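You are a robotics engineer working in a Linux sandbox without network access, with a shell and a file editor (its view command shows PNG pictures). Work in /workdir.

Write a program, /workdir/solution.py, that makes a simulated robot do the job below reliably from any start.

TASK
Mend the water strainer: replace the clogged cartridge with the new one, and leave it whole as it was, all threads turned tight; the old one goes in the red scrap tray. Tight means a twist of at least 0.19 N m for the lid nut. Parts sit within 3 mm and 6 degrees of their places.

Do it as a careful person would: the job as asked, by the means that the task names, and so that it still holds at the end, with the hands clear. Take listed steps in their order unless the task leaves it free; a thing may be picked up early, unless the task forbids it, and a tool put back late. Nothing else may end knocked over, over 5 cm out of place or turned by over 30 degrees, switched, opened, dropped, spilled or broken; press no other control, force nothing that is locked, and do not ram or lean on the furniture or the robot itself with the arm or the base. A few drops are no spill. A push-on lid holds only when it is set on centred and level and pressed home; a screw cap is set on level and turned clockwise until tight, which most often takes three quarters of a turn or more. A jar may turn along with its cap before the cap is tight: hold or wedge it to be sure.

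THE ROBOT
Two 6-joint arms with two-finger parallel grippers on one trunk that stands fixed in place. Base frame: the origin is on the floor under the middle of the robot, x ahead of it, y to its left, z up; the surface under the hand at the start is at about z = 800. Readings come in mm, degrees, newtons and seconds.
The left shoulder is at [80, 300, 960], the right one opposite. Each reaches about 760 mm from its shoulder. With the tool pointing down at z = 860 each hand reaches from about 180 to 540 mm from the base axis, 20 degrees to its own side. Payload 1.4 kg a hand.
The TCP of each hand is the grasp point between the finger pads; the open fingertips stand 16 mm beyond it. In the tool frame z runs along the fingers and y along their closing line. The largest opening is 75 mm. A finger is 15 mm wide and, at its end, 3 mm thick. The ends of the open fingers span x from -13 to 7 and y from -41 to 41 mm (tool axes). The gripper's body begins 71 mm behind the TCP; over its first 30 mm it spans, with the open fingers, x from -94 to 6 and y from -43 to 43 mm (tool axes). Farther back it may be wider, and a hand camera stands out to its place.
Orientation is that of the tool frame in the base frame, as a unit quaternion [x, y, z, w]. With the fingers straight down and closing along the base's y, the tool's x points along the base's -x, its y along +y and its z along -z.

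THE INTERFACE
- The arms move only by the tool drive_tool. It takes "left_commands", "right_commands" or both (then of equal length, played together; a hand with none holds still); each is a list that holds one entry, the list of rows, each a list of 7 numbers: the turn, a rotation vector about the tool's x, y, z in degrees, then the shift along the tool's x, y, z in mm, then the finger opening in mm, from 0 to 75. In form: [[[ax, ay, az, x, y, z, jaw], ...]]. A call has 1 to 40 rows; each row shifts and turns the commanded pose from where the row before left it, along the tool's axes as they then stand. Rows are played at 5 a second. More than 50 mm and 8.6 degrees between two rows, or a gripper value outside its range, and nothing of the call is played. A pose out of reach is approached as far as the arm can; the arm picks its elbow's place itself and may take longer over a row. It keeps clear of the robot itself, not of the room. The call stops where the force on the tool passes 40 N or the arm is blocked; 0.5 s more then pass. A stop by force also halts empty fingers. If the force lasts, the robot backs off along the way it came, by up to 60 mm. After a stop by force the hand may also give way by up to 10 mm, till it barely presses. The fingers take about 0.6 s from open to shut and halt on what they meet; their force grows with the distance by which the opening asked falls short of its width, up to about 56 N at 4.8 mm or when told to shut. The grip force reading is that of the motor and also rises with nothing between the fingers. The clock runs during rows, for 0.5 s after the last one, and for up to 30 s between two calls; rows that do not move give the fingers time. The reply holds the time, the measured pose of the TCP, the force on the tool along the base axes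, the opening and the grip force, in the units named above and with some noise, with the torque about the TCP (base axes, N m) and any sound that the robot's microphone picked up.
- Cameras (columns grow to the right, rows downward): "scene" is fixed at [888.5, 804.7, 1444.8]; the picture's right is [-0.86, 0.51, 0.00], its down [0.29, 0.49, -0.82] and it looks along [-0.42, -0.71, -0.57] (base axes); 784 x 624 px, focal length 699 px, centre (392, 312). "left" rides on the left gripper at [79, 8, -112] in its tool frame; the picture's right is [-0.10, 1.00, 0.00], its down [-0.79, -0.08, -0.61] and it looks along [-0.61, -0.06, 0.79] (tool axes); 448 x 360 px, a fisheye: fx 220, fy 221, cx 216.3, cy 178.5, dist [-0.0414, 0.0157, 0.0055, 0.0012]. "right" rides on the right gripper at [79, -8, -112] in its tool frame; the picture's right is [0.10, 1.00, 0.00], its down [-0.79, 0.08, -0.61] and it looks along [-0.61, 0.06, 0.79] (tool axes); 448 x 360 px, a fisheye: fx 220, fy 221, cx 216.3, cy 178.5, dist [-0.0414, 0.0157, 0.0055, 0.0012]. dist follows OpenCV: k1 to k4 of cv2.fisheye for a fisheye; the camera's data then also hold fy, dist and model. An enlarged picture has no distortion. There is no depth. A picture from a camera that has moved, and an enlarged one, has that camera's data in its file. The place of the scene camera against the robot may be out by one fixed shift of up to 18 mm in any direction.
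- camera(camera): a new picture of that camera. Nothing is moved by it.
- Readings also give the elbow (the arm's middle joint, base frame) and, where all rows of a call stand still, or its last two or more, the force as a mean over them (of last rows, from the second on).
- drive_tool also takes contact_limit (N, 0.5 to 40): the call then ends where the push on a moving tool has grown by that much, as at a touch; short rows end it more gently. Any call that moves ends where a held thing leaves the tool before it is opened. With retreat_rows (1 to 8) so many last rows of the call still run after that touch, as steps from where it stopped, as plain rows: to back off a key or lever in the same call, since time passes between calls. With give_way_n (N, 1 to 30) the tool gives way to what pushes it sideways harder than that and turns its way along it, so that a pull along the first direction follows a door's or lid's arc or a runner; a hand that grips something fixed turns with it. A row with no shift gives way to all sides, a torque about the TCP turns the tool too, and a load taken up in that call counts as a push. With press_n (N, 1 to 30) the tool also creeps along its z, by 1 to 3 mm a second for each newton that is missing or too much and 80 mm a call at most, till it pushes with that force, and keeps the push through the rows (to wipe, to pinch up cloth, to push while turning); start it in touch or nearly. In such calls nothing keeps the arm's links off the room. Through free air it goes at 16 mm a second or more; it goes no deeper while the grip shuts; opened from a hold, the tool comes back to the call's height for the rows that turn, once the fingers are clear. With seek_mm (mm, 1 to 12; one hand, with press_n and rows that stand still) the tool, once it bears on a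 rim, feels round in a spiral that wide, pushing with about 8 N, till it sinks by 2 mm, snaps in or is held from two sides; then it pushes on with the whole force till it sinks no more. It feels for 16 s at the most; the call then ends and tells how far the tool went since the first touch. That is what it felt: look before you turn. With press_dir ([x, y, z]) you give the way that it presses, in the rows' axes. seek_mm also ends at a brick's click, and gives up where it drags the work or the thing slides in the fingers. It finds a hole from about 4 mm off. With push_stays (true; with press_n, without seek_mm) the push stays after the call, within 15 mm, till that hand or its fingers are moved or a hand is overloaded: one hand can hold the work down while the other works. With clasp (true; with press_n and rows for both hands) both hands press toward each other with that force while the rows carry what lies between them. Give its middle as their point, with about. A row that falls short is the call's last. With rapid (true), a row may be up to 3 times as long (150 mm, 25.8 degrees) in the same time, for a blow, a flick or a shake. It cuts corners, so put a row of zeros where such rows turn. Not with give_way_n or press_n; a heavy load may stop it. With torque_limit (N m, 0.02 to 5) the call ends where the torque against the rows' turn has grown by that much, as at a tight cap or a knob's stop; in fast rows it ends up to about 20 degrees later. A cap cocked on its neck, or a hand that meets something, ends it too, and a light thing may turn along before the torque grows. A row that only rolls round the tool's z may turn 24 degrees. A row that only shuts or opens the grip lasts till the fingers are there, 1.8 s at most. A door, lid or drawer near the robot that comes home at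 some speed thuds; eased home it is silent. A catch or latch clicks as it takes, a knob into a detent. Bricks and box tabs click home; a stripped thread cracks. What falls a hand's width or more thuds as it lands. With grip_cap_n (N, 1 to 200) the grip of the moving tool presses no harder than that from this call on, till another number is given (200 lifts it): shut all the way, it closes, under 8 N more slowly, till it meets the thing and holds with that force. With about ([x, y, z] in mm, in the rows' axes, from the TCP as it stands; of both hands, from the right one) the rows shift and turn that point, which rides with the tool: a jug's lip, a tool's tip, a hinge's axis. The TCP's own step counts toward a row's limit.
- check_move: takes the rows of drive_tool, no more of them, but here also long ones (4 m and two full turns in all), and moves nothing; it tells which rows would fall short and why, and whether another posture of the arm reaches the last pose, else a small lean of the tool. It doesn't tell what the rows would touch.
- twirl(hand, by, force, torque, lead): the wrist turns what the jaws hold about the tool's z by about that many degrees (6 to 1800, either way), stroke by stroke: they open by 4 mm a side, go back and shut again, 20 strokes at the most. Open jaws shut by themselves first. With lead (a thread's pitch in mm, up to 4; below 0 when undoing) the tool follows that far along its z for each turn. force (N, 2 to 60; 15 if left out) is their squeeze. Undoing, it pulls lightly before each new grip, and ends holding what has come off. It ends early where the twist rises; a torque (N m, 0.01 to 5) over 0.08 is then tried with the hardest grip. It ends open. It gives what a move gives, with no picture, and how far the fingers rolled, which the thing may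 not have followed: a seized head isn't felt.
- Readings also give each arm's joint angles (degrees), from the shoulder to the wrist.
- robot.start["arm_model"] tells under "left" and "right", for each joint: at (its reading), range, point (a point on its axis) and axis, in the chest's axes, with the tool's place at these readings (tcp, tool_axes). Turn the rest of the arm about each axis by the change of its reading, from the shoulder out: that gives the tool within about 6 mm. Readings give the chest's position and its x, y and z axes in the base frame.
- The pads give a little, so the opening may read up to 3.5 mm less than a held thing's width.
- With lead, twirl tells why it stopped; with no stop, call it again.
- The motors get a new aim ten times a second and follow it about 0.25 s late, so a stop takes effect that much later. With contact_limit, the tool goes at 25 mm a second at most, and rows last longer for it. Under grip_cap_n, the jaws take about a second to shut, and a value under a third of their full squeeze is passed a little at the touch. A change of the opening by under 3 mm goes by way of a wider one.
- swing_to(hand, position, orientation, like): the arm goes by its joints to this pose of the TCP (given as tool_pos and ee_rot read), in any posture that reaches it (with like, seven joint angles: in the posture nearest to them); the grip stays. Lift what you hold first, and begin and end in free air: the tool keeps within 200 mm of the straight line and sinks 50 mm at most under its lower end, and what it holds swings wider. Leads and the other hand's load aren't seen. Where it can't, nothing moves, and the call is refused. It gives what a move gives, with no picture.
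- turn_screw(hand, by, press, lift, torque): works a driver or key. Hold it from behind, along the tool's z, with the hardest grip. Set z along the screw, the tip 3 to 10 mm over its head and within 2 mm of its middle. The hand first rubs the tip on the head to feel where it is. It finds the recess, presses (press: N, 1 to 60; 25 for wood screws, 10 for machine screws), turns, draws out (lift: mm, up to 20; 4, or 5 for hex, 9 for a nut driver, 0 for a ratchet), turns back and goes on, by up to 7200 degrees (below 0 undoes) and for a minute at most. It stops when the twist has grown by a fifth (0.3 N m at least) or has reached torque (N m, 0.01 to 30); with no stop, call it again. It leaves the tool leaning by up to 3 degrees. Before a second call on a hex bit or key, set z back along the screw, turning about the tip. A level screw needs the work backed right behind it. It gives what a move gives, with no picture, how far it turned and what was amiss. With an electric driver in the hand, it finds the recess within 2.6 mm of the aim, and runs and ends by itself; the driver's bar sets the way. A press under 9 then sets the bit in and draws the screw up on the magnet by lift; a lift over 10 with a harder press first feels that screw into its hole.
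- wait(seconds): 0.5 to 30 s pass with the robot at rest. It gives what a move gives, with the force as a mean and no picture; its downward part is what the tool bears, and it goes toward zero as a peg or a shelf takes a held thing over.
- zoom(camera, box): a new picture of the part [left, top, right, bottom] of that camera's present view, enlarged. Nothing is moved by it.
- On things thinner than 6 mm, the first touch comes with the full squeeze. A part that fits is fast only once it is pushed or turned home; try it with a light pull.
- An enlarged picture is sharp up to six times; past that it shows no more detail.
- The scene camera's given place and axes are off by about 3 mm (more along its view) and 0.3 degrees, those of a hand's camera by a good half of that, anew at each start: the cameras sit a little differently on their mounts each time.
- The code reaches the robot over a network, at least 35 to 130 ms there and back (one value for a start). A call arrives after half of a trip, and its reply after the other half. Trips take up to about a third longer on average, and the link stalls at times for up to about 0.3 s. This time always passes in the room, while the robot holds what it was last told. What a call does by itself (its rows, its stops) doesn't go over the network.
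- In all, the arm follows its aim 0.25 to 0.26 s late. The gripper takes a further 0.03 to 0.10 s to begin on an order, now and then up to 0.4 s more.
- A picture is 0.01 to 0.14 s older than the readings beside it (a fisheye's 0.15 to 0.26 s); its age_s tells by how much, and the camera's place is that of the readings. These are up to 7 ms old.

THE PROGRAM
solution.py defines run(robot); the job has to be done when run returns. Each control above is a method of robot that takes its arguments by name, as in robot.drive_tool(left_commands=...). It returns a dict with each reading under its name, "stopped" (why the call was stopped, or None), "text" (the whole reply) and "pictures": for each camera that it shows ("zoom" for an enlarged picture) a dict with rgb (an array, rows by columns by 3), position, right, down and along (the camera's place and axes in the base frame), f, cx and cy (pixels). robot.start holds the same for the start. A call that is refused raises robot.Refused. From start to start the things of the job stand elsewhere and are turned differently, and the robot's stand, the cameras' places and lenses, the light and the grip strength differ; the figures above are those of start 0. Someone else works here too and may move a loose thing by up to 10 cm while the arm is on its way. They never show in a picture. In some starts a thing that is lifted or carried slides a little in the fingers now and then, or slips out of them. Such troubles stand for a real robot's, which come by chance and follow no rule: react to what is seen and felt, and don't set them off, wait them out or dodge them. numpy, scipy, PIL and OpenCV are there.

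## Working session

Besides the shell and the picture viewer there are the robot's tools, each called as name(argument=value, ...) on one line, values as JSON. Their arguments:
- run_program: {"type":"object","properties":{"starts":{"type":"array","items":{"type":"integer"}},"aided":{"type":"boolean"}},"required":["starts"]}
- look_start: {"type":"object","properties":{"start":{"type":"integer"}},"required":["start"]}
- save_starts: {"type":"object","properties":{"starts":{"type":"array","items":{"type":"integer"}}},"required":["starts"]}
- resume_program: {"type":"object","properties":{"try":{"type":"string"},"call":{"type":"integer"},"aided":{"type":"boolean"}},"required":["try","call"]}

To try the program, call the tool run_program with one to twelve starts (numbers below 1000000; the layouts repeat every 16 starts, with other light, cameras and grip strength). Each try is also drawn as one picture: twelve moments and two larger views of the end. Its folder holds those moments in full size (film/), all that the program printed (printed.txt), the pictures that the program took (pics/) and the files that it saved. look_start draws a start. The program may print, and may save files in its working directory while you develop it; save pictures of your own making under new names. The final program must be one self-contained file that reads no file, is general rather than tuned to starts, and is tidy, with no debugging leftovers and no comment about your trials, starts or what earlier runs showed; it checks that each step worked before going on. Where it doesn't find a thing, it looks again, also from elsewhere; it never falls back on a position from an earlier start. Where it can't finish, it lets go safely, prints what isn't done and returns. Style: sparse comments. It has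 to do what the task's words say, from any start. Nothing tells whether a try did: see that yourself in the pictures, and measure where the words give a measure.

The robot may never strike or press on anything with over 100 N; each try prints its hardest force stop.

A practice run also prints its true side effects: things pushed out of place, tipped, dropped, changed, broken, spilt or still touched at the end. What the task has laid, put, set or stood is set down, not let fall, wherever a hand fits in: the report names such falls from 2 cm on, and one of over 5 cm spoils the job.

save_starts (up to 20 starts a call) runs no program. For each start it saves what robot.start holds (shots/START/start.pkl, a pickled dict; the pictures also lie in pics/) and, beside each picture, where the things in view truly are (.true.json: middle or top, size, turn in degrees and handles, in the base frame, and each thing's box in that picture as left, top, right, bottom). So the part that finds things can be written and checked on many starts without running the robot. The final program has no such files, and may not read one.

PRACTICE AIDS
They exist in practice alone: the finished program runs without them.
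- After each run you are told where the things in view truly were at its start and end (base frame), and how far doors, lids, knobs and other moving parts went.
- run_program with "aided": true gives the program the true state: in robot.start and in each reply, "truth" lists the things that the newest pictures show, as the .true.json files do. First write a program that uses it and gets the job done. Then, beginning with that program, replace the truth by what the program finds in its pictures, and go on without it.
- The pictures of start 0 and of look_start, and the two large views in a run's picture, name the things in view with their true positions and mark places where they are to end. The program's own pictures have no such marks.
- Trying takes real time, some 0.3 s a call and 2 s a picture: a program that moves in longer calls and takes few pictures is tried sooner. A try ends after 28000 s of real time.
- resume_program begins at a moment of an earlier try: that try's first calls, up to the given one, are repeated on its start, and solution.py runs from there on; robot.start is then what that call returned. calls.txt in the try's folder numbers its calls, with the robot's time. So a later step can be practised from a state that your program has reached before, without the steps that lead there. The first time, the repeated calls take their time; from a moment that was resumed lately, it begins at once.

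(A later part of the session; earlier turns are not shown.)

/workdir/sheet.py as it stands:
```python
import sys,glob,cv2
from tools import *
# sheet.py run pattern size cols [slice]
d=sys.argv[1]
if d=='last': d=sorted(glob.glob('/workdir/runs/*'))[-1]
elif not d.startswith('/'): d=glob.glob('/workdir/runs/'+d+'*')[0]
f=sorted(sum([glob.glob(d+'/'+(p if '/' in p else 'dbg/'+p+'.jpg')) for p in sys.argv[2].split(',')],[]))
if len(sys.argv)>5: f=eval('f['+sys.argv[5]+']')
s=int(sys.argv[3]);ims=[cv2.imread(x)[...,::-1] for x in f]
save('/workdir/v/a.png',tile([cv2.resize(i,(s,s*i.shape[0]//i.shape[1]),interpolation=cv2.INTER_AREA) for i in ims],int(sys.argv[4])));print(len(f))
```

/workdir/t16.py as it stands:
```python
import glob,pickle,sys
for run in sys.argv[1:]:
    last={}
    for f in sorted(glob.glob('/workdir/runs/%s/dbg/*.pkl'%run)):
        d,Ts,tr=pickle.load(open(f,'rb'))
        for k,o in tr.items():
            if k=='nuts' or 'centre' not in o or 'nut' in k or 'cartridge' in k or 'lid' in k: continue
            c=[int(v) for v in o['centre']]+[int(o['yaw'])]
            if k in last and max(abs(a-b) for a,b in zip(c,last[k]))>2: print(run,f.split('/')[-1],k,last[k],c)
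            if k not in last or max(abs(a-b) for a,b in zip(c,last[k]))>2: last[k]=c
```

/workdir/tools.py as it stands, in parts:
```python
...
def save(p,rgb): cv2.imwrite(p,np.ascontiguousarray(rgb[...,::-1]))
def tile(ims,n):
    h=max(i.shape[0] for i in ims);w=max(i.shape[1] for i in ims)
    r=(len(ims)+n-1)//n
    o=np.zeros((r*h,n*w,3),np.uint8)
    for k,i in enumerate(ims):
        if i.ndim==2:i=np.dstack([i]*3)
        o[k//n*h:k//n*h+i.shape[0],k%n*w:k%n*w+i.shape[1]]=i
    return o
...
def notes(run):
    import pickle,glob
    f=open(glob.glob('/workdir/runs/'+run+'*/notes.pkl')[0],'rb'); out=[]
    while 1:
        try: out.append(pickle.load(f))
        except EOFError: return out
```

```bash
cd /workdir && sed -i "s/\[int(o\['yaw'\])\]/[int(o.get('yaw',0))]/" t16.py && python3 t16.py $(ls runs | grep 016_) | head -40; grep -n "spot\|=====\|set " runs/016_start13/out.txt | cut -c1-120;  sed -n 127,150p runs/016_start6/out.txt | cut -c1-200
```

```text
016_start10 063_165_ex.pkl green sample pin [572, 357, 831, -90] [570, 429, 831, -90]
016_start10 081_206_ex.pkl green sample pin [570, 429, 831, -90] [572, 357, 831, -90]
016_start11 033_87_s.pkl green sample pin [620, 379, 831, -90] [622, 307, 831, -90]
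016_start11 066_177_ex.pkl green sample pin [622, 307, 831, -90] [620, 379, 831, -90]
016_start12 003_7_over.pkl green sample pin [572, 257, 831, -90] [570, 329, 831, -90]
016_start12 007_15_over.pkl green sample pin [570, 329, 831, -90] [572, 257, 831, -90]
016_start12 060_160_ex.pkl scrap tray [399, 200, 815, -95] [408, 209, 815, -96]
016_start12 079_196_ex.pkl green sample pin [572, 257, 831, -90] [570, 329, 831, -90]
016_start13 018_28_over.pkl green sample pin [572, 307, 831, -90] [570, 379, 831, -90]
016_start13 046_95_spot.pkl green sample pin [570, 379, 831, -90] [572, 307, 831, -90]
016_start13 073_170_ex.pkl scrap tray [369, 265, 815, -104] [375, 274, 815, -107]
016_start2 033_86_s.pkl green sample pin [570, 279, 831, -90] [572, 207, 831, -90]
016_start2 035_88_s.pkl green sample pin [572, 207, 831, -90] [570, 279, 831, -90]
016_start2 064_173_ex.pkl green sample pin [570, 279, 831, -90] [572, 207, 831, -90]
016_start2 065_177_s.pkl green sample pin [572, 207, 831, -90] [570, 279, 831, -90]
016_start2 073_201_ex.pkl green sample pin [570, 279, 831, -90] [572, 207, 831, -90]
016_start2 086_229_ex.pkl green sample pin [572, 207, 831, -90] [570, 279, 831, -90]
016_start2 088_235_s.pkl green sample pin [570, 279, 831, -90] [572, 207, 831, -90]
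016_start2 095_254_ex.pkl green sample pin [572, 207, 831, -90] [570, 279, 831, -90]
016_start2 099_264_s.pkl green sample pin [570, 279, 831, -90] [572, 207, 831, -90]
016_start3 012_20_over.pkl green sample pin [620, 279, 831, -90] [622, 207, 831, -90]
016_start3 033_82_over.pkl green sample pin [622, 207, 831, -90] [620, 279, 831, -90]
016_start3 035_85_s.pkl green sample pin [620, 279, 831, -90] [622, 207, 831, -90]
016_start3 056_149_spot.pkl green sample pin [622, 207, 831, -90] [620, 279, 831, -90]
016_start4 007_14_over.pkl yellow sample pin [590, 243, 831, -90] [548, 157, 831, -90]
016_start4 028_73_spot.pkl green sample pin [570, 229, 831, -90] [572, 157, 831, -90]
016_start4 055_150_spot.pkl green sample pin [572, 157, 831, -90] [570, 229, 831, -90]
016_start4 097_248_ex.pkl green sample pin [570, 229, 831, -90] [572, 157, 831, -90]
016_start4 098_250_ex.pkl green sample pin [572, 157, 831, -90] [570, 229, 831, -90]
016_start4 101_258_s.pkl green sample pin [570, 229, 831, -90] [572, 157, 831, -90]
016_start5 090_255_ex.pkl green sample pin [572, 357, 831, -90] [570, 429, 831, -90]
016_start6 039_92_s.pkl green sample pin [620, 329, 831, -90] [622, 257, 831, -90]
016_start6 058_146_spot.pkl green sample pin [622, 257, 831, -90] [620, 329, 831, -90]
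016_start6 058_146_spot.pkl yellow sample pin [598, 257, 831, -90] [640, 344, 831, -90]
016_start6 062_156_over.pkl yellow sample pin [640, 344, 831, -90] [598, 257, 831, -90]
016_start6 083_189_over.pkl green sample pin [620, 329, 831, -90] [622, 257, 831, -90]
016_start8 007_14_over.pkl green sample pin [572, 257, 831, -90] [570, 329, 831, -90]
016_start8 008_16_over.pkl green sample pin [570, 329, 831, -90] [572, 257, 831, -90]
016_start8 034_91_over.pkl green sample pin [572, 257, 831, -90] [570, 329, 831, -90]
016_start8 036_94_s.pkl green sample pin [570, 329, 831, -90] [572, 257, 831, -90]
1:[2|4] ===== find the parts
26:[29|43] spot the lid [332.5  45. ] -118 53
27:[29|43] ===== take off the first nut
75:[91|180] spot a nut [442.5 195. ] 0 43
76:[93|184] spot a nut [332.5 150. ] 0 43
78:[97|190] set [326.3 155.1 799.9] [-0.4  0.2  8.1]
80:[101|195] ===== take off the second nut
133:[162|325] spot a nut [290. 200.] 0 43
135:[166|334] set [280.9 208.3 800. ] [-0.8  1.3 11.4]
137:[170|338] ===== take off the lid
152:[188|362] spot the lid [345.  50.] -120 56
153:[190|365] spot the lid [337.5  95. ] -120 26
154:[190|365] TROUBLE there is no room on the bench for the lid free_spot:1132 < park:1153 < take_off_lid:1395
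156:[193|367] spot the lid [315.   62.5] -140 27
157:[193|367] TROUBLE there is no room on the bench for the lid free_spot:1132 < park:1153 < take_off_lid:1395
159:[195|367] spot the lid [315.   62.5] -140 27
160:[195|367] TROUBLE there is no room on the bench for the lid free_spot:1132 < park:1153 < take_off_lid:1395
stops so far: 1, the hardest at 40 N
stopped in row 2 (left hand): the force on the tool passed its limit at 40 N (the readings are from after the stop); the commanded pose is now the measured one
[149|317] TROUBLE a move was stopped play:604 < rest:674 < release:1079 < park:1166 < take_off_nut:1283 < <lambda>:854
[154|322] seek 0.51 [458.3 101.3 796.2] -112.51286440302503 0.8338208912102371 ner body [430, 13, 830] y-109 t0
[155|327]    SLOW 8 5.6 [ 53.9  -6.1 105.9  61.1  99.9  33. ]
[157|327] seek 0.92 [428.1  14.7 799.4] -109.49505036135399 1.42587013502572 ner body [430, 13, 830] y-109 t0
[157|327] ===== take off the lid
[157|327] choose left 10 17.4
[158|334]    SLOW 11 6.3 [36.9 47.  56.3 65.1 91.5 17. ]
[159|334]    sight 0.90 [-5.1 -0.2  0.6  0.2 -0.7  0.6] [ 3.8 -0.3 -0.8] [ 426.5   14.7 -110.2]
[161|336]    sight 0.89 [-0.2 -1.5  1.2  0.1 -0.6  0.1] [ 3.9 -0.5 -0.8] [ 419.2   15.6 -110.2]
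[161|336]    settle [ 0.7 -5.5  1.4]
[162|339]    nudge [ -8.7 -15.5   0. ] [-0.7  0.2  0.5 -0.7 -2.7 -0.4] [11.9  5.2  6.7] [-13.9  -9.4  -6.9]
[163|339]    sight 0.90 [-0.2  0.  -0.1  0.2 -0.4  0.2] [ 3.9 -0.5 -0.9] [ 418.7   15.4 -110.2]
[163|339]    settle [ 0.3 -5.4  1.4]
[164|341]    nudge [ -8.1 -13.4   0. ] [-0.2  0.8 -1.3 -0.1 -3.6  0.1] [11.9  5.2  6.7] [-16.4 -13.3  -6.9]
[165|341]    sight 0.90 [-0.4  0.3  0.3  0.3 -0.3  0.2] [ 3.9 -0.5 -0.9] [ 418.5   15.4 -110.2]
[165|341]    settle [ 0.5 -4.3  1.2]
[166|343]    nudge [ -6.7 -10.2   0. ] [-0.3 -1.6  2.7 -3.2 -1.4  1. ] [11.9  5.2  6.7] [-16.5 -13.5  -6.9]
[167|343]    sight 0.90 [ 0.3 -0.4  0.   0.2 -0.3  0.2] [ 3.9 -0.5 -0.8] [ 418.4   15.4 -110.2]
[167|343]    settle [ 0.4 -3.8  1.5]
[168|346]    nudge [-5.9 -9.1  0. ] [-0.7  1.7 -3.2  2.5 -0.7 -0.6] [11.9  5.2  6.7] [-16.5 -13.5  -6.9]
[169|346]    sight 0.90 [ 0.8 -0.2  0.4  0.2 -0.4  0.3] [ 3.9 -0.5 -0.9] [ 418.3   15.4 -110.2]
[169|346]    settle [ 0.5 -3.4  1.3]
```

```bash
cd /workdir && grep -h "spot a\|spot the lid\|set " runs/016_start{1,2,3,4,5,8,9,10,11}/out.txt | cut -c1-90 | awk '{printf "%s  ||  ", $0; if ($2=="set") print ""}' | cut -c1-260 | tail -42; python3 sheet.py 016_start13 '*_16[0-9]_*,*_170_*,*_171_*' 450 4
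```

```text
[20|26] spot the lid [ 367.5 -120. ] -61 42  ||  [80|158] spot a nut [ 342.5 -202.5] 0 38  ||  [84|166] set [ 336.1 -204.4  799.1] [-0.1 -0.8  4.9]  ||  
[142|290] spot a nut [345.   72.5] 0 38  ||  [146|298] set [343.3  70.6 800.6] [0.2 0.2 4.9]  ||  
[159|315] spot the lid [ 450. -510.] -62 58  ||  [164|325] set [ 449.4 -509.3  797.7] [ 0.  -0.6 -2.2]  ||  
[189|362] set [503.  135.2 803.2] [0.1 0.5 2.7] artridge [512, 136, 829] y-26 t0 | rap tra  ||  
[18|32] spot the lid [287.5 -85. ] -105 50  ||  [69|150] spot a nut [370.   32.5] 0 44  ||  [73|158] set [367.2  28.1 800.8] [0.6 1.1 5.6]  ||  
[145|303] spot a nut [300. 110.] 0 43  ||  [149|312] set [293.8 111.4 798.6] [-0.8 -0.7  4.4]  ||  
[165|335] spot the lid [287.5 -85. ] -106 50  ||  [169|342] set [286.3 -86.  799.8] [ 0.1 -1.6  2.2]  ||  
[195|380] set [390.9 154.2 802.1] [0.4 0.8 6.5] artridge [398, 148, 829] y-96 t1 | rap tra  ||  
[20|28] spot the lid [357.5 -47.5] -92 57  ||  [70|152] spot a nut [ 380.  -157.5] 0 43  ||  [74|161] set [ 376.2 -158.3  800.1] [ 0.2 -1.   5.7]  ||  
[146|318] spot a nut [345.  65.] 0 43  ||  [151|328] set [344.4  67.1 799.6] [-0.6 -0.2  5.9]  ||  
[167|352] spot the lid [355.  -47.5] -92 58  ||  [171|359] set [354.4 -48.3 800.4] [0.2 0.5 1.6]  ||  
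[191|391] set [439.2 124.2 801.9] [0.6 0.7 4.7] artridge [436, 120, 829] y-63 t1 | rap tra  ||  
[16|24] spot the lid [ 332.5 -157.5] -120 58  ||  [71|153] spot a nut [382.5 -55. ] 0 43  ||  [75|161] set [377.3 -60.3 799.8] [-0.1 -0.4  3.9]  ||  
[148|313] spot a nut [392.5  -2.5] 0 43  ||  [152|321] set [393.8  -1.8 800.3] [0.3 0.3 4.1]  ||  
[163|337] spot the lid [ 325. -160.] -120 56  ||  [167|344] set [ 323.3 -159.9  799.4] [-0.5  0.7  1.6]  ||  
[189|376] set [368.7  93.8 805.7] [2.9 5.  0.9] artridge [373, 92, 829] y-99 t0 | rap tray  ||  
[16|27] spot the lid [307.5 152.5] -122 56  ||  [71|161] spot a nut [347.5 -30. ] 0 42  ||  [75|170] set [348.5 -26.6 800.7] [ 0.8 -2.2  8.5]  ||  
[208|418] spot a nut [352.5  97.5] 0 41  ||  [212|426] set [353.   99.2 799.8] [0.6 0.5 8. ]  ||  
[230|450] spot the lid [292.5 160. ] -103 56  ||  [234|457] set [291.1 162.4 800.3] [0.1 0.  7.2]  ||  
[256|489] set [395.9 279.4 803. ] [0.6 0.7 6.5] artridge [406, 278, 829] y-76 t1 | rap tra  ||  
[16|26] spot the lid [350. -55.] -73 55  ||  [79|166] spot a nut [290. -95.] 0 43  ||  [83|175] set [282.6 -99.6 800. ] [-1.1  0.2  6.9]  ||  
[161|338] spot a nut [267.5 -22.5] 0 43  ||  [165|347] set [265.  -20.6 800.8] [-0.3 -0.7  6.9]  ||  
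[176|364] spot the lid [342.5 -57.5] -74 55  ||  [180|371] set [340.7 -58.1 800.8] [ 1.2 -2.1  2.5]  ||  
[198|399] set [332.9 176.3 801.1] [0.6 0.9 6.2] artridge [341, 172, 829] y-46 t0 | rap tra  ||  
[16|26] spot the lid [ 362.5 -347.5] -28 56  ||  [65|148] spot a nut [277.5 -22.5] 0 44  ||  [69|156] set [274.4 -25.6 800.3] [-0.   0.4  7.2]  ||  
[132|297] spot a nut [255. 125.] 0 34  ||  [136|302] spot a nut [255. 125.] 0 32  ||  [140|310] set [257.  123.7 801.5] [0.9 0.  5.6]  ||  
[153|327] spot the lid [ 362.5 -347.5] -30 56  ||  [158|337] set [ 358.5 -348.6  798.6] [-0.1 -1.5  2.6]  ||  
[183|376] set [402.5 188.5 801.8] [-0.1  0.6  4. ] artridge [408, 184, 829] y5 t0 | rap tr  ||  
[16|27] spot the lid [352.5 142.5] -102 56  ||  [74|161] spot a nut [357.5  27.5] 0 43  ||  [78|169] set [354.   33.  800.4] [-0.7 -0.5  4.6]  ||  
[129|288] spot a nut [300.  217.5] 0 44  ||  [133|296] set [292.8 221.4 800.6] [-1.2  0.1  6.9]  ||  
[144|311] spot the lid [365.  147.5] -103 56  ||  [148|317] set [361.5 150.3 800.8] [-0.1 -0.5  0.6]  ||  
[166|343] set [382.7 288.8 802.9] [0.1 0.7 6.1] artridge [385, 290, 829] y-79 t0 | rap tra  ||  
[16|25] spot the lid [330. -25.] -66 45  ||  [71|149] spot a nut [412.5 -72.5] 0 39  ||  [75|158] set [409.5 -74.2 799.1] [0.7 0.2 5.4]  ||  
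[141|299] spot a nut [452.5 142.5] 0 39  ||  [145|307] set [450.7 142.8 799.1] [ 0.1 -0.2  2.9]  ||  
[156|322] spot the lid [325. -25.] -67 43  ||  [160|329] set [325.7 -25.8 801.3] [0.1 0.  1.4]  ||  
[178|354] set [378.1 232.3 802.7] [0.8 0.7 5.5] artridge [389, 232, 829] y-16 t1 | rap tra  ||  
5
```

View /workdir/v/a.png

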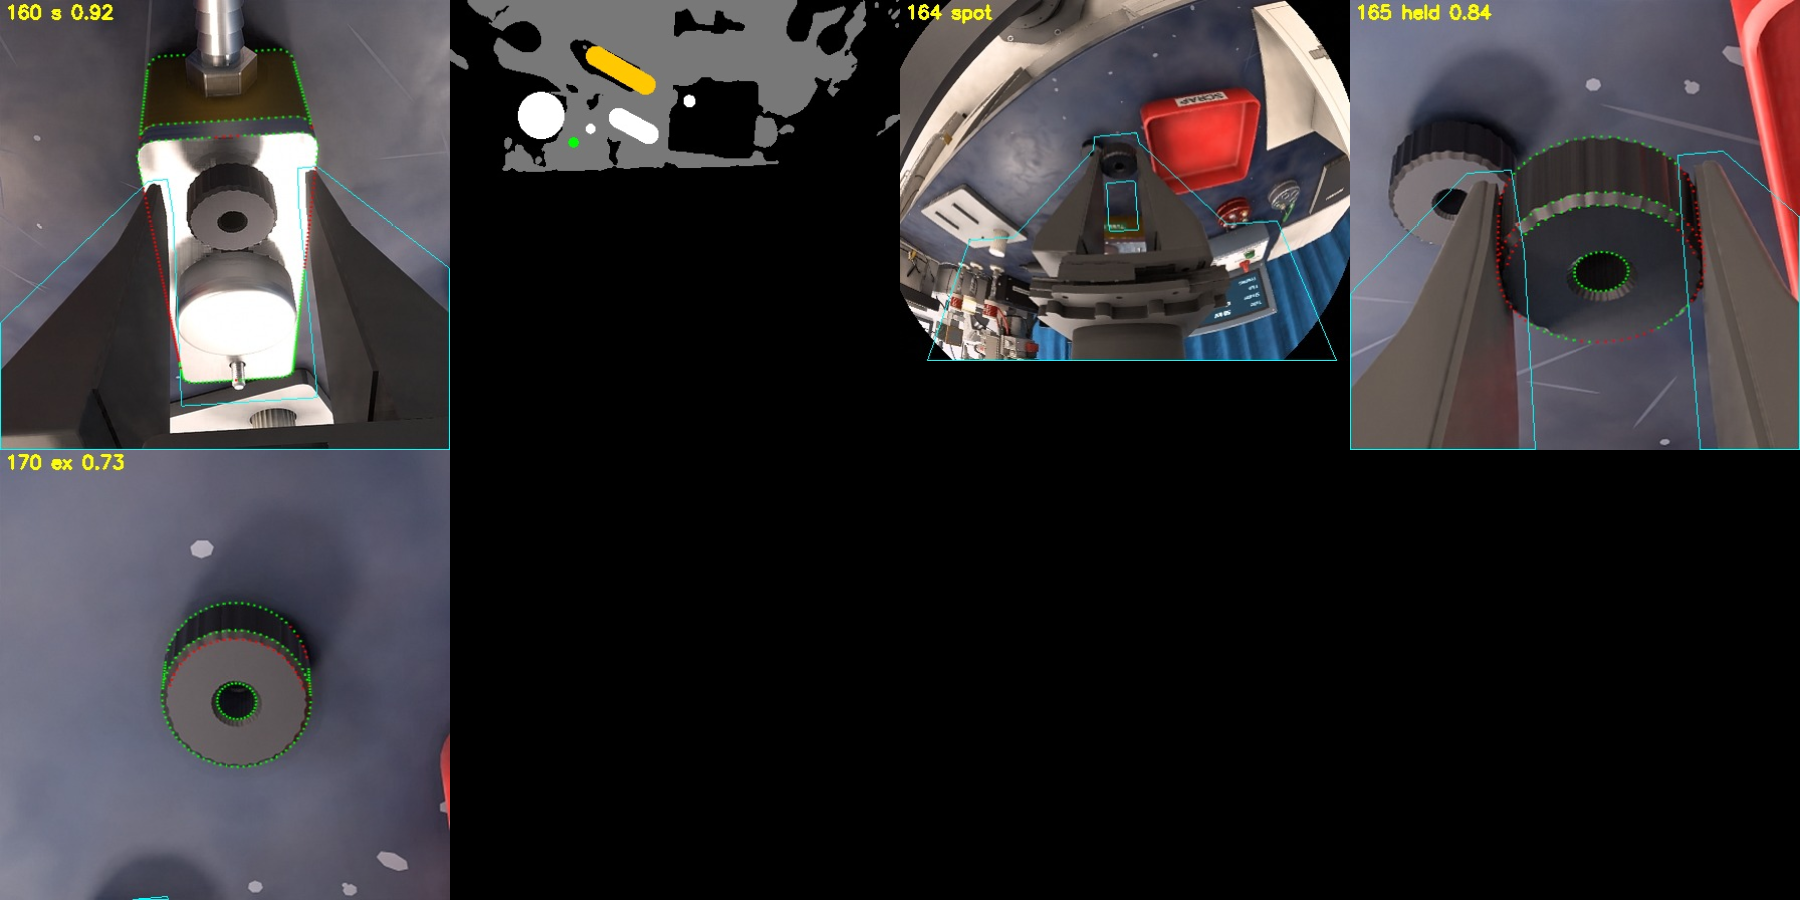

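```bash
cd /workdir && for s in 1 4 10; do echo "-- $s"; awk '/screw on the first/{f=1} f' runs/016_start$s/out.txt | grep "stroke\|foot" | tail -16 | cut -c1-150; done; echo; grep -h "held" runs/016_start*/out.txt | grep -v STOP | grep -v "stopped in" | awk '{$1=""; print}' | cut -c1-90 | python3 -c "
import sys,re
for l in sys.stdin:
    m=re.search(r'(\d\.\d\d) \[(.*)\]',l)
    if m:
        v=[float(x) for x in m.group(2).split()]
        if float(m.group(1))<.6 or max(map(abs,v[:3]))>2.5 or max(map(abs,v[3:]))>3: print(l.strip())
"
```

```text
-- 1
[418|706] stroke 1251 23.3 [ -0.   -0.5 -66.4] [-1.1  0.1  1.4] [-26.  34.   7.] [462, -108, 862] y96 t0
[426|723] stroke 1062 23.6 [ -0.5   1.  -65.2] [-1.7  0.   2.8] [ 0. -4.  7.] [462, -108, 861] y-93 t0
[431|736] stroke 873 23.7 [ -0.    1.  -63.8] [-5.  -2.2  2.4] [ 28. -28.   7.] [462, -108, 860] y77 t0
[436|749] stroke 684 23.8 [ -0.7   1.3 -62.1] [-3.7 -1.4  0. ] [ 23. -45.   3.] [463, -107, 860] y-114 t0
[445|767] stroke 495 23.3 [ -0.1   0.6 -62.6] [-2.1 -0.9 -0.4] [ 28. -41.   5.] [463, -107, 860] y56 t1
[456|786] stroke 306 23.4 [ -0.8   0.5 -63.1] [-1.2  0.   0.2] [ 22. -43.   5.] [463, -107, 859] y-134 t1
[465|802] stroke 117 23.6 [ -1.    1.2 -62.7] [-2.4 -0.8 -0.1] [ 31. -43.   9.] [463, -107, 858] y35 t1
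[478|820] stroke 36 23.5 [ -1.1  -0.4 -63.1] [-0.6 -0.8  0.1] [24.  2.  9.] [462, -108, 858] y-47 t0
[479|821] stroke 25 23.5 [ -0.1  -1.9 -63.2] [ 1.  -2.2 -0.2] [35. 10.  7.] [462, -108, 858] y-58 t0
[480|822] stroke 14 23.5 [ -1.3  -0.2 -63.2] [-0.7 -0.9 -1.6] [30. -8. 11.] [462, -108, 858] y-69 t0
[481|823] stroke 4 23.5 [ -0.4  -1.5 -63.2] [ 0.9 -0.8  0.5] [41. -2. 14.] [462, -108, 858] y-79 t0
[482|824] stroke -5 23.5 [ -1.4   0.5 -62.8] [ 1.1 -0.5  0.5] [ 33. -12.  28.] [462, -108, 858] y-88 t0
[483|825] stroke -9 23.5 [ -1.1  -0.3 -62.6] [ 1.6 -0.3 -0.3] [46. -1. 37.] [462, -108, 858] y-92 t0
[484|826] stroke -12 23.5 [ -1.1  -0.4 -62.6] [ 1.9 -2.1 -0.6] [45. -6. 39.] [462, -108, 858] y-94 t0
[485|827] stroke -14 23.5 [ -0.8  -0.8 -62.5] [ 2.1 -0.5  0. ] [42. -2. 45.] [462, -108, 858] y-96 t0
[488|830]    foot 0.54 [ 0.1  0.7 52.2] 0
-- 4
[380|678]    foot 0.85 [ 0.5  0.3 53.9] 1440
[384|689] stroke 1251 23.5 [ -1.3   1.1 -66.7] [-2.2 -0.9  2.3] [-19.  38.   8.] [453, -162, 861] y51 t0
[389|702] stroke 1062 23.4 [ -1.9   1.3 -65. ] [-1.4  0.5  2.7] [-22.  39.   8.] [453, -162, 861] y-139 t0
[396|719] stroke 873 23.5 [ -0.6   1.2 -60.3] [-6.1 -1.6  2.1] [ 17. -45.   8.] [453, -162, 860] y30 t0
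[407|742] stroke 684 23.5 [ -0.8   1.  -61.4] [-2.  -0.5  0.5] [ 37. -55.   6.] [453, -162, 860] y-160 t0
[414|757] stroke 495 23.7 [ -0.4   1.1 -59.5] [-3.6  0.3  0.4] [ 23. -49.   2.] [453, -162, 859] y9 t0
[427|781] stroke 306 23.0 [ -0.7   0.9 -59.1] [-1.9 -0.6  0.2] [ 33. -50.   6.] [453, -162, 859] y179 t0
[438|804] stroke 117 23.5 [  0.1   0.4 -58.3] [-4.1 -1.  -0.2] [ 29. -50.   8.] [453, -162, 858] y-13 t0
[466|850] stroke 36 23.7 [ -1.8  -0.7 -59.3] [ 0.   0.2 -0.4] [30. 11.  4.] [453, -162, 858] y-95 t0
[467|851] stroke 25 23.7 [ -1.4  -0.9 -59.2] [ 0.4 -2.  -0.3] [50. 25.  7.] [453, -162, 858] y-106 t0
[468|853] stroke 13 23.7 [ -2.   -0.4 -58.7] [-2.1  0.3  0. ] [16. -9.  9.] [453, -162, 858] y-118 t0
[469|854] stroke 3 23.7 [ -1.1  -1.9 -58.7] [-0.7 -2.9  0.5] [54.  2. 20.] [453, -162, 858] y-128 t0
[470|855] stroke -3 23.7 [ -1.2  -1.7 -58.5] [-2.6 -3.1 -0.4] [51. -6. 26.] [453, -162, 858] y-134 t0
[471|856] stroke -8 23.7 [ -1.4  -1.5 -58.6] [ 0.3 -1.2  0.5] [48.  1. 41.] [453, -162, 858] y-138 t0
[472|857] stroke -10 23.7 [ -1.6  -0.7 -58.5] [-1.6 -2.   0.7] [51.  1. 41.] [453, -162, 858] y-140 t0
[475|860]    foot 0.73 [ 0.1  0.3 50.8] 0
-- 10
[357|640] stroke 1251 23.8 [  0.1   1.1 -65.8] [ 2.5 -1.8  3.4] [19. 43.  8.] [446, 62, 862] y49 t1
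[362|652] stroke 1062 23.2 [  0.6   0.8 -64.9] [0.7 0.8 2.9] [ 7. 46.  8.] [446, 62, 861] y-140 t0
[367|665] stroke 873 23.5 [  0.3   0.7 -64.5] [1.5 0.2 3.5] [16. 38.  9.] [446, 62, 861] y30 t1
[372|676] stroke 685 23.4 [  0.8   0.9 -64.2] [ 2.4 -0.2  0. ] [ 7. 45.  7.] [446, 62, 860] y-160 t0
[379|691] stroke 496 23.5 [  0.8   1.4 -64. ] [ 2.5 -0.8  0.9] [11. 40.  7.] [446, 62, 860] y11 t1
[384|704] stroke 307 23.4 [ -0.1  -0.  -63.5] [0.5 0.3 0.5] [ 8. 40.  8.] [446, 62, 859] y-179 t0
[389|717] stroke 118 23.4 [  0.7   1.  -63.3] [0.2 1.6 0.8] [ 8. 34.  4.] [446, 62, 858] y-8 t1
[396|729] stroke 36 22.8 [ -0.9   0.8 -63.6] [-2.5  2.9 -3. ] [-18.  17.   7.] [446, 62, 858] y-91 t0
[397|730] stroke 26 22.8 [ -0.6   0.8 -63.7] [ 1.2  1.  -1.5] [-13.  12.   7.] [446, 62, 858] y-101 t0
[398|732] stroke 14 22.8 [ -0.9   1.2 -63.6] [-2.   3.  -3.2] [-18.  13.   8.] [446, 62, 858] y-113 t0
[399|733] stroke 3 22.8 [ -1.1   1.3 -63.5] [-3.   2.7 -0.9] [-13.  13.  11.] [446, 62, 858] y-124 t0
[400|734] stroke -7 22.8 [ -1.4   1.5 -63.4] [ 0.8  0.7 -0.2] [-15.  15.  29.] [446, 62, 858] y-134 t0
[401|735] stroke -10 22.8 [ -1.2   1.1 -63.3] [0.7 0.9 0.1] [-19.  30.  33.] [446, 62, 858] y-137 t0
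[402|736] stroke -13 22.8 [ -1.3   0.8 -63.2] [-0.4  0.8 -0.3] [-12.  16.  34.] [446, 62, 858] y-140 t0
[403|737] stroke -16 22.8 [ -1.2   0.8 -63.2] [ 0.1 -0.2  0.2] [-23.  30.  43.] [446, 62, 858] y-142 t0
[406|739]    foot 0.55 [-0.8 -0.1 50.9] 0
```

```bash
cd /workdir && grep -h "foot" runs/016_start*/out.txt | awk '{$1="";print}' | sed 's/\[ */[/' | awk '$NF==0 || $NF==1440' | python3 -c "
import sys,re,collections
d=collections.defaultdict(list)
for l in sys.stdin:
    m=re.search(r'(\d\.\d\d) \[(.*)\] (\S+)',l); v=[float(x) for x in m.group(2).split()]
    d[m.group(3)].append((float(m.group(1)),v[2]))
import numpy as np
for k,v in d.items():
    v=np.array(v); print(k,len(v),'score pct',np.percentile(v[:,0],[0,5,25,50,100]),'z pct',np.percentile(v[:,1],[0,2,10,50,90,98,100]))
    print('  score>.6',np.percentile(v[v[:,0]>.6,1],[0,2,10,50,90,98,100]))
"; awk -F'[][|]' '$2>=438 && $2<=466' runs/016_start4/out.txt | grep -v sight | cut -c1-170; grep -B22 -A6 TROUBLE runs/016_start5/out.txt | grep -v sight | cut -c1-170 | head -50
```

```text
0 84 score pct [0.43   0.5315 0.6375 0.7    0.83  ] z pct [45.2   47.596 49.26  50.55  51.91  52.472 54.3  ]
  score>.6 [45.2   47.404 49.47  50.45  51.43  52.694 54.3  ]
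1440 39 score pct [0.52  0.53  0.615 0.68  0.85 ] z pct [52.    52.228 52.66  54.1   55.4   56.12  56.5  ]
  score>.6 [52.    52.174 52.67  54.05  55.4   55.978 56.5  ]
[438|804] stroke 117 23.5 [  0.1   0.4 -58.3] [-4.1 -1.  -0.2] [ 29. -50.   8.] [453, -162, 858] y-13 t0
[441|809]    settle [4.1 2.7 3.3]
[446|819]    nudge [-20.   -4.3   0. ] [ -0.2   1.3   0.4 -12.7  -2.5   0.3] [0.5 9.9 0.1] [-16.5  -9.7  -9.6]
[447|819]    settle [3.  1.7 2.9]
[452|828]    nudge [-21.4  -2.7   0. ] [  0.3   1.2   0.9 -14.9  -2.3   1. ] [0.5 9.9 0.1] [-16.5  -9.8  -9.6]
[453|828]    settle [2.8 1.1 2.9]
[458|837]    nudge [-19.8   0.    0. ] [ -0.1  -0.6   3.9 -13.9   0.5   0.1] [0.5 9.9 0.1] [-16.5  -9.8  -9.6]
[459|837]    settle [3.4 1.6 3.1]
[463|845]    nudge [-20.   -3.2   0. ] [ -0.3   1.4  -0.2 -13.1  -3.4  -1. ] [0.5 9.9 0.1] [-16.5  -9.7  -9.6]
[464|845]    settle [2.8 0.8 2.2]
[466|850] stroke 36 23.7 [ -1.8  -0.7 -59.3] [ 0.   0.2 -0.4] [30. 11.  4.] [453, -162, 858] y-95 t0
[133|285]    nudge [-1.9 -7.1  0. ] [-0.1  1.   2.  -6.8 -6.7  0.2] [0.5 6.5 7.8] [-7.1 -8.5 -1.7]
[134|285]    settle [-1.2  0.6  3. ]
[139|292]    settle [-1.5  0.3  2.6]
[141|300] stroke 1132 23.7 [ -0.9  -0.8 -61. ] [-4.3  1.1  1.2] [-29. -43.  -7.] [456, 145, 861] y-46 t0
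[144|305]    settle [ 0.4 -0.   3.9]
[149|312]    settle [ 1.6 -1.5  3.3]
[154|322]    nudge [-9.  -4.8  0. ] [-0.7  3.   2.1 -2.9 -5.5 -0.3] [0.5 6.5 7.8] [-9.5 -7.7 -0.5]
[155|322]    settle [ 3.1 -0.8  4.8]
[160|331]    nudge [-8.4 -0.6  0. ] [ 0.2  1.1  1.3 -2.4 -0.   0.2] [0.5 6.5 7.8] [-11.9 -10.2  -0.5]
[161|331]    settle [ 3.  -1.4  4.3]
[166|341]    nudge [-9.1 -1.5  0. ] [-0.1  3.8 -0.9 -4.3 -2.2 -0. ] [0.5 6.5 7.8] [-13.9  -9.9  -0.5]
[167|341]    settle [ 1.9 -0.7  5.3]
[172|348]    settle [ 2.3 -1.1  4.5]
[177|358]    nudge [-8.9 -3.1  0. ] [-0.5  2.8  1.1 -8.3 -5.7 -0.2] [0.5 6.5 7.8] [-14.1  -8.8  -0.5]
[177|358] TROUBLE the fingers do not get round the part settle_on:1064 < regrip:1261 < unscrew:1306 < take_off_nut:1281 < <lambda>:854
[183|365] seek 0.89 [441.3  91.  803.9] -102.14747092281564 2.1638346508876922 ner body [443, 91, 830] y-103 t0
[183|365] choose left 10 28.9
[184|372]    SLOW 12 6.1 [20.9 36.3 74.  57.  90.7  2.6]
--
[521|898]    foot 0.53 [ 0.  -0.  52.5] 1440
[523|901]    foot 0.81 [ 0.1  0.2 52.9] 1440
[525|903]    settle [-3.4  2.4  1.5]
[526|905]    nudge [11.2  0.   0. ] [-1.1 -0.3 -3.6  8.6  0.8  0.9] [ 0.5  9.2 13.8] [-16.5  -6.1   1.5]
[527|905]    settle [-2.7  1.3  0.1]
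[528|908]    nudge [ 6.5 -2.3  0. ] [-0.7  0.7 -8.1  3.6 -0.4 -1.1] [ 1.7  9.2 13.8] [-16.5  -8.6   1.5]
[529|908]    settle [-4.2  2.5 -3.6]
[531|912]    nudge [ 6.5 -1.3  0. ] [ 0.1  0.4 -1.4  6.1 -2.8  0.6] [ 1.8  9.2 13.8] [-16.5  -8.    1.5]
[532|912]    settle [-0.   1.2  7.1]
[537|921]    nudge [5.1 5.6 0. ] [ 0.4  0.7  1.5  1.3  6.5 -0.2] [ 4.3  8.8 13.8] [-16.5  -8.    1.5]
[538|921]    settle [-1.3  0.   4.7]
[543|931]    nudge [ 6.6 -5.7  0. ] [-0.3 -0.   3.1 12.7 -4.3 -0.2] [ 1.9  8.8 13.8] [-16.5  -8.6   1.5]
[544|931]    settle [ 3.2 -2.   2.6]
[549|940]    nudge [-10.1   3.8   0. ] [ -0.7   0.3   1.8 -11.8   4.5  -0.2] [ 1.9  8.5 13.8] [-15.8  -8.6   1.5]
[549|940] TROUBLE the fingers do not get round the part settle_on:1064 < straddle:1255 < screw_on:1316 < <lambda>:860
[553|942] seek 0.36 [420.5  32.5 805.4] -102.22378647108819 0.47504174027455126 ner body [443, 91, 830] y-103 t0
[554|950]    SLOW 17 7.9 [ 54.1  -6.  106.   60.5 102.1  34.4]
[556|950] seek 0.76 [436.6  92.6 798.3] -102.09205656406237 1.3563870399431577 ner body [443, 91, 830] y-103 t0
[557|957]    SLOW 12 7.0 [36.3 42.5 62.9 62.1 91.8  3. ]
```

```bash
cd /workdir && cat > t17.py <<'E'
import sys,numpy as np
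from tools import notes
np.set_printoptions(linewidth=220,suppress=True,precision=2)
a,b=int(sys.argv[2]),int(sys.argv[3])
for n in notes(sys.argv[1]):
    if a<=n['call']<=b: print(n['call'],n['who'][-2:],'q',n['q'][1:4],'dq',n['q']-n['q0'],'aim-q',(n['aims'][-1]-n['q'])[:4],'F',n['force'],'up',n['up'][1:3].round(1),'dn',n['down'][1:3].round(1))
E
python3 t17.py 016_start4 432 466 | cut -c1-220; echo; python3 t17.py 016_start5 141 166 | cut -c1-220
```

```text
432 ['dip', 'drive'] q [35.16 82.08 65.65] dq [-0.17 -0.09  0.17  0.16 -0.11  0.05] aim-q [-0.08 -2.07  2.78 -1.08] F [-1.49 -0.35 -1.02] up [0.9 1.8] dn [-1.5 -0.3]
433 ['dip', 'drive'] q [35.18 81.97 65.76] dq [ 0.06  0.02 -0.12  0.11  0.16  0.06] aim-q [-0.32 -2.5   2.9  -1.03] F [ 0.33  0.53 -0.92] up [0.9 1.8] dn [-1.5 -0.3]
434 ['dip', 'drive'] q [35.16 81.89 65.86] dq [ 0.   -0.03 -0.07  0.1  -0.    0.  ] aim-q [-0.26 -2.74  2.97 -1.02] F [ 0.81  0.33 -1.48] up [0.9 1.8] dn [-1.5 -0.3]
435 ['settle_on', 'nudge'] q [35.26 81.98 64.24] dq [-0.03  0.1   0.09 -1.62 -0.37 -0.14] aim-q [-0.23 -0.38  2.88 -1.47] F [-1.6 -0.4  0.3] up [0.9 1.8] dn [-1.5 -0.3]
437 ['grip_nut', 'rest'] q [35.2  82.1  63.85] dq [-0.09 -0.06  0.11 -0.38 -0.11 -0.06] aim-q [-0.17 -0.32  2.77 -0.42] F [-1.2  0.4  0.9] up [0.9 1.8] dn [-1.5 -0.3]
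438 ['swivel', 'drive'] q [35.45 82.01 63.59] dq [ -3.69   0.25  -0.09  -0.26  19.99 186.33] aim-q [-0.31 -0.57  2.86  0.12] F [-4.1 -1.  -0.2] up [0.9 1.8] dn [-1.5 -0.3]
439 ['regrip', 'rest'] q [35.49 81.87 64.45] dq [ 0.1   0.04 -0.13  0.85  0.37  0.57] aim-q [-0.36 -0.62  2.99 -1.65] F [-2.4 -0.9  0.1] up [0.9 1.8] dn [-1.5 -0.3]
440 ['swivel', 'drive'] q [35.41 82.04 64.87] dq [   3.99   -0.08    0.16    0.42  -20.03 -187.04] aim-q [ 0.3  -0.54  2.83 -0.98] F [-2.27 -1.18  0.16] up [0.9 1.8] dn [-1.5 -0.3]
442 ['dip', 'drive'] q [35.3  82.06 65.16] dq [-0.15 -0.11  0.02  0.29  0.14 -0.01] aim-q [-0.09 -1.93  2.8  -1.21] F [ 1.38  0.11 -0.22] up [0.9 1.8] dn [-1.5 -0.3]
443 ['dip', 'drive'] q [35.38 81.92 65.4 ] dq [-0.06  0.07 -0.14  0.24 -0.02 -0.08] aim-q [-0.18 -2.32  2.94 -1.16] F [ 1.89  0.56 -0.52] up [0.9 1.8] dn [-1.5 -0.3]
444 ['dip', 'drive'] q [35.39 81.83 65.72] dq [-0.06  0.02 -0.09  0.33  0.06  0.01] aim-q [-0.18 -2.54  3.03 -1.25] F [ 2.53  0.74 -0.57] up [0.9 1.8] dn [-1.5 -0.3]
445 ['dip', 'drive'] q [35.31 81.92 65.8 ] dq [-0.05 -0.08  0.09  0.07 -0.1  -0.  ] aim-q [-0.19 -2.66  2.94 -0.99] F [ 1.57  0.57 -1.07] up [0.9 1.8] dn [-1.5 -0.3]
446 ['settle_on', 'nudge'] q [35.44 81.96 64.53] dq [-0.02  0.13  0.04 -1.27 -0.25  0.03] aim-q [-0.22 -0.41  2.9  -1.65] F [-1.3 -0.9  0.8] up [0.9 1.8] dn [-1.5 -0.3]
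448 ['dip', 'drive'] q [35.39 81.85 65.03] dq [ 0.03 -0.04 -0.11  0.5   0.11 -0.1 ] aim-q [-0.27 -1.94  3.02 -1.3 ] F [-0.56 -0.17 -0.39] up [0.9 1.8] dn [-1.5 -0.3]
449 ['dip', 'drive'] q [35.4  81.81 65.47] dq [ 0.04  0.   -0.04  0.43  0.03  0.1 ] aim-q [-0.28 -2.26  3.05 -1.23] F [ 0.46  0.45 -0.63] up [0.9 1.8] dn [-1.5 -0.3]
450 ['dip', 'drive'] q [35.31 81.85 65.93] dq [-0.09 -0.09  0.03  0.47 -0.14 -0.07] aim-q [-0.15 -2.43  3.02 -1.27] F [ 1.46  0.69 -0.92] up [0.9 1.8] dn [-1.5 -0.3]
451 ['dip', 'drive'] q [35.31 81.8  65.98] dq [-0.03 -0.   -0.04  0.05  0.   -0.03] aim-q [-0.21 -2.76  3.06 -0.85] F [ 2.19  1.27 -0.82] up [0.9 1.8] dn [-1.5 -0.3]
452 ['settle_on', 'nudge'] q [35.43 81.89 64.49] dq [ 0.03  0.12  0.09 -1.49 -0.23  0.1 ] aim-q [-0.27 -0.4   2.97 -1.45] F [-0.5  0.   1.2] up [0.9 1.8] dn [-1.5 -0.3]
454 ['dip', 'drive'] q [35.33 81.91 64.65] dq [ 0.06 -0.1   0.02  0.16  0.07  0.05] aim-q [-0.3  -1.87  2.95 -0.96] F [ 1.91  0.54 -0.06] up [0.9 1.8] dn [-1.5 -0.3]
455 ['dip', 'drive'] q [35.4  81.76 65.  ] dq [-0.01  0.07 -0.15  0.35  0.04 -0.13] aim-q [-0.23 -2.34  3.11 -1.15] F [ 2.6   0.81 -0.24] up [0.9 1.8] dn [-1.5 -0.3]
456 ['dip', 'drive'] q [35.34 81.81 65.33] dq [-0.08 -0.06  0.05  0.33 -0.05  0.04] aim-q [-0.16 -2.47  3.05 -1.13] F [ 2.09  1.   -0.36] up [0.9 1.8] dn [-1.5 -0.3]
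457 ['dip', 'drive'] q [35.44 81.59 66.03] dq [ 0.02  0.09 -0.22  0.7   0.01  0.06] aim-q [-0.26 -2.9   3.28 -1.5 ] F [ 1.9   1.   -1.06] up [0.9 1.8] dn [-1.5 -0.3]
458 ['settle_on', 'nudge'] q [35.38 81.98 64.64] dq [-0.01 -0.06  0.39 -1.39  0.05  0.01] aim-q [-0.23 -0.22  2.89 -1.39] F [-1.8 -1.1  0.5] up [0.9 1.8] dn [-1.5 -0.3]
460 ['dip', 'drive'] q [35.37 81.79 65.24] dq [-0.08 -0.01 -0.19  0.6  -0.12 -0.02] aim-q [-0.17 -1.99  3.07 -1.4 ] F [-0.87 -0.01 -1.17] up [0.9 1.8] dn [-1.5 -0.3]
461 ['dip', 'drive'] q [35.38 81.77 65.74] dq [ 0.1   0.01 -0.02  0.5   0.09  0.05] aim-q [-0.34 -2.23  3.1  -1.3 ] F [-0.33 -0.37 -0.73] up [0.9 1.8] dn [-1.5 -0.3]
462 ['dip', 'drive'] q [35.27 81.81 65.98] dq [-0.04 -0.11  0.05  0.24 -0.02 -0.06] aim-q [-0.2  -2.37  3.05 -1.04] F [ 1.27  0.7  -1.01] up [0.9 1.8] dn [-1.5 -0.3]
463 ['settle_on', 'nudge'] q [35.41 81.8  64.67] dq [-0.03  0.14 -0.02 -1.31 -0.34 -0.1 ] aim-q [-0.21 -0.42  3.07 -1.5 ] F [-2.5 -0.5  0.4] up [0.9 1.8] dn [-1.5 -0.3]
465 ['grip_nut', 'rest'] q [35.47 81.78 64.32] dq [ 0.01  0.06 -0.02 -0.36  0.05 -0.01] aim-q [-0.26 -0.48  3.09 -0.44] F [-3.1 -0.8  0.4] up [0.9 1.8] dn [-1.5 -0.3]
466 ['swivel', 'drive'] q [35.64 81.72 53.16] dq [ -1.35   0.17  -0.06 -11.16   8.11  81.01] aim-q [-0.5  -0.65  3.14 -1.22] F [ 0.   0.2 -0.4] up [0.9 1.8] dn [-1.5 -0.3]

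141 ['swivel', 'drive'] q [36.25 80.5  62.66] dq [ -3.63   0.1   -0.1   -0.29  20.11 185.45] aim-q [ 0.34 -0.32  1.95  0.37] F [-4.3  1.1  1.2] up [1.2 1.4] dn [-1.4 -1.3]
142 ['regrip', 'rest'] q [36.27 80.5  62.64] dq [ 0.02  0.01  0.   -0.03  0.1   0.51] aim-q [ 0.36 -0.33  1.94 -0.3 ] F [-2.7  1.   0.5] up [1.2 1.4] dn [-1.4 -1.3]
143 ['swivel', 'drive'] q [36.33 80.4  63.36] dq [   4.19    0.07   -0.1     0.72  -19.8  -186.15] aim-q [ 0.98 -0.4   2.04 -0.24] F [-1.44  1.15  0.57] up [1.2 1.4] dn [-1.4 -1.3]
145 ['dip', 'drive'] q [36.3  80.28 63.47] dq [-0.25 -0.03 -0.13  0.11  0.1   0.01] aim-q [ 0.65 -2.    2.17 -0.49] F [ 0.65 -0.1  -0.32] up [1.2 1.4] dn [-1.4 -1.3]
146 ['dip', 'drive'] q [36.21 80.41 63.45] dq [-0.11 -0.1   0.14 -0.02 -0.01 -0.05] aim-q [ 0.5  -2.14  2.04 -0.35] F [ 0.91 -0.99 -0.7 ] up [1.2 1.4] dn [-1.4 -1.3]
147 ['dip', 'drive'] q [36.25 80.27 63.55] dq [-0.06  0.04 -0.14  0.11  0.   -0.06] aim-q [ 0.45 -2.56  2.18 -0.48] F [ 1.89 -0.92 -0.53] up [1.2 1.4] dn [-1.4 -1.3]
148 ['dip', 'drive'] q [36.16 80.4  63.77] dq [-0.01 -0.09  0.13  0.21  0.04  0.06] aim-q [ 0.41 -2.69  2.05 -0.59] F [ 0.03 -0.58 -1.07] up [1.2 1.4] dn [-1.4 -1.3]
150 ['dip', 'drive'] q [36.12 80.51 63.7 ] dq [-0.03 -0.04  0.11 -0.06  0.   -0.03] aim-q [ 0.43 -1.91  1.94 -0.31] F [-0.43 -0.34 -0.17] up [1.2 1.4] dn [-1.4 -1.3]
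151 ['dip', 'drive'] q [36.17 80.33 63.83] dq [-0.    0.05 -0.18  0.13  0.   -0.  ] aim-q [ 0.4  -2.31  2.12 -0.5 ] F [ 1.32 -1.14 -0.22] up [1.2 1.4] dn [-1.4 -1.3]
152 ['dip', 'drive'] q [36.22 80.25 64.02] dq [-0.03  0.04 -0.07  0.19 -0.03 -0.04] aim-q [ 0.42 -2.55  2.19 -0.57] F [ 0.47 -0.71 -1.03] up [1.2 1.4] dn [-1.4 -1.3]
153 ['dip', 'drive'] q [36.16 80.21 64.12] dq [ 0.04 -0.06 -0.05  0.1  -0.    0.04] aim-q [ 0.36 -2.69  2.24 -0.47] F [ 3.17 -1.56 -0.43] up [1.2 1.4] dn [-1.4 -1.3]
154 ['settle_on', 'nudge'] q [36.46 80.42 63.84] dq [-0.07  0.3   0.21 -0.29 -0.55 -0.03] aim-q [ 0.46 -0.41  2.03 -0.98] F [-2.   0.7  0.2] up [1.2 1.4] dn [-1.4 -1.3]
156 ['dip', 'drive'] q [36.33 80.45 64.03] dq [-0.03 -0.13  0.03  0.19  0.07  0.06] aim-q [ 0.42 -2.04  2.   -0.64] F [-1.63  0.58 -0.78] up [1.2 1.4] dn [-1.4 -1.3]
157 ['dip', 'drive'] q [36.41 80.18 64.13] dq [-0.02  0.08 -0.28  0.1  -0.06 -0.01] aim-q [ 0.41 -2.52  2.27 -0.55] F [ 1.9  -1.4  -0.55] up [1.2 1.4] dn [-1.4 -1.3]
158 ['dip', 'drive'] q [36.38 80.21 64.13] dq [-0.01 -0.04  0.03  0.    0.   -0.01] aim-q [ 0.4  -2.59  2.24 -0.45] F [ 2.47 -1.28 -0.51] up [1.2 1.4] dn [-1.4 -1.3]
159 ['dip', 'drive'] q [36.29 80.31 64.13] dq [-0.04 -0.09  0.1  -0.    0.   -0.04] aim-q [ 0.43 -2.83  2.14 -0.45] F [ 2.01 -1.4  -0.55] up [1.2 1.4] dn [-1.4 -1.3]
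160 ['settle_on', 'nudge'] q [36.4  80.43 63.89] dq [ 0.02  0.11  0.13 -0.24 -0.    0.02] aim-q [ 0.37 -0.21  2.01 -1.05] F [-2.   0.1  0.6] up [1.2 1.4] dn [-1.4 -1.3]
162 ['dip', 'drive'] q [36.4  80.26 64.06] dq [-0.01  0.01 -0.17  0.17  0.   -0.01] aim-q [ 0.4  -2.1   2.19 -0.74] F [ 0.86 -0.7   0.07] up [1.2 1.4] dn [-1.4 -1.3]
163 ['dip', 'drive'] q [36.34 80.34 64.05] dq [-0.01 -0.06  0.08 -0.02  0.   -0.01] aim-q [ 0.41 -2.28  2.1  -0.56] F [-0.12 -0.32 -0.52] up [1.2 1.4] dn [-1.4 -1.3]
164 ['dip', 'drive'] q [36.36 80.22 64.15] dq [-0.01  0.02 -0.13  0.11  0.   -0.01] aim-q [ 0.4  -2.66  2.23 -0.68] F [ 0.41 -0.69 -1.19] up [1.2 1.4] dn [-1.4 -1.3]
165 ['dip', 'drive'] q [36.27 80.25 64.22] dq [-0.03 -0.09  0.04  0.06  0.   -0.03] aim-q [ 0.42 -2.8   2.19 -0.63] F [ 1.68 -1.11 -0.55] up [1.2 1.4] dn [-1.4 -1.3]
166 ['settle_on', 'nudge'] q [36.65 80.17 63.79] dq [-0.01  0.38 -0.09 -0.43 -0.22 -0.  ] aim-q [ 0.4  -0.49  2.28 -1.06] F [-2.6  0.4 -0.3] up [1.2 1.4] dn [-1.4 -1.3]
```

```bash
cd /workdir && python3 - <<'E'
import glob,cv2
from tools import *
ims=[]
for s in (1,2,4,5,8,10):
    f=sorted(glob.glob('runs/016_start%d/dbg/*.jpg'%s))
    i=[k for k,x in enumerate(f) if x.endswith('old.jpg')][0]; j=[k for k,x in enumerate(f) if x.endswith('tray.jpg')][0]
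    log=open('runs/016_start%d/out.txt'%s).read().split('\n'); c=[int(l[1:].split('|')[0]) for l in log if 'put the lid back' in l][0]
    k=[k for k,x in enumerate(f) if '_%d_s'%c in x][0]
    ims+=[cv2.resize(cv2.imread(f[n])[...,::-1],(300,300),interpolation=cv2.INTER_AREA) for n in (i-3,i-1,j,k)]
ims=[ims[4*a+b] for b in range(4) for a in range(6)]
save('v/a.png',tile(ims,6))
E
```

```text
(no output)
```

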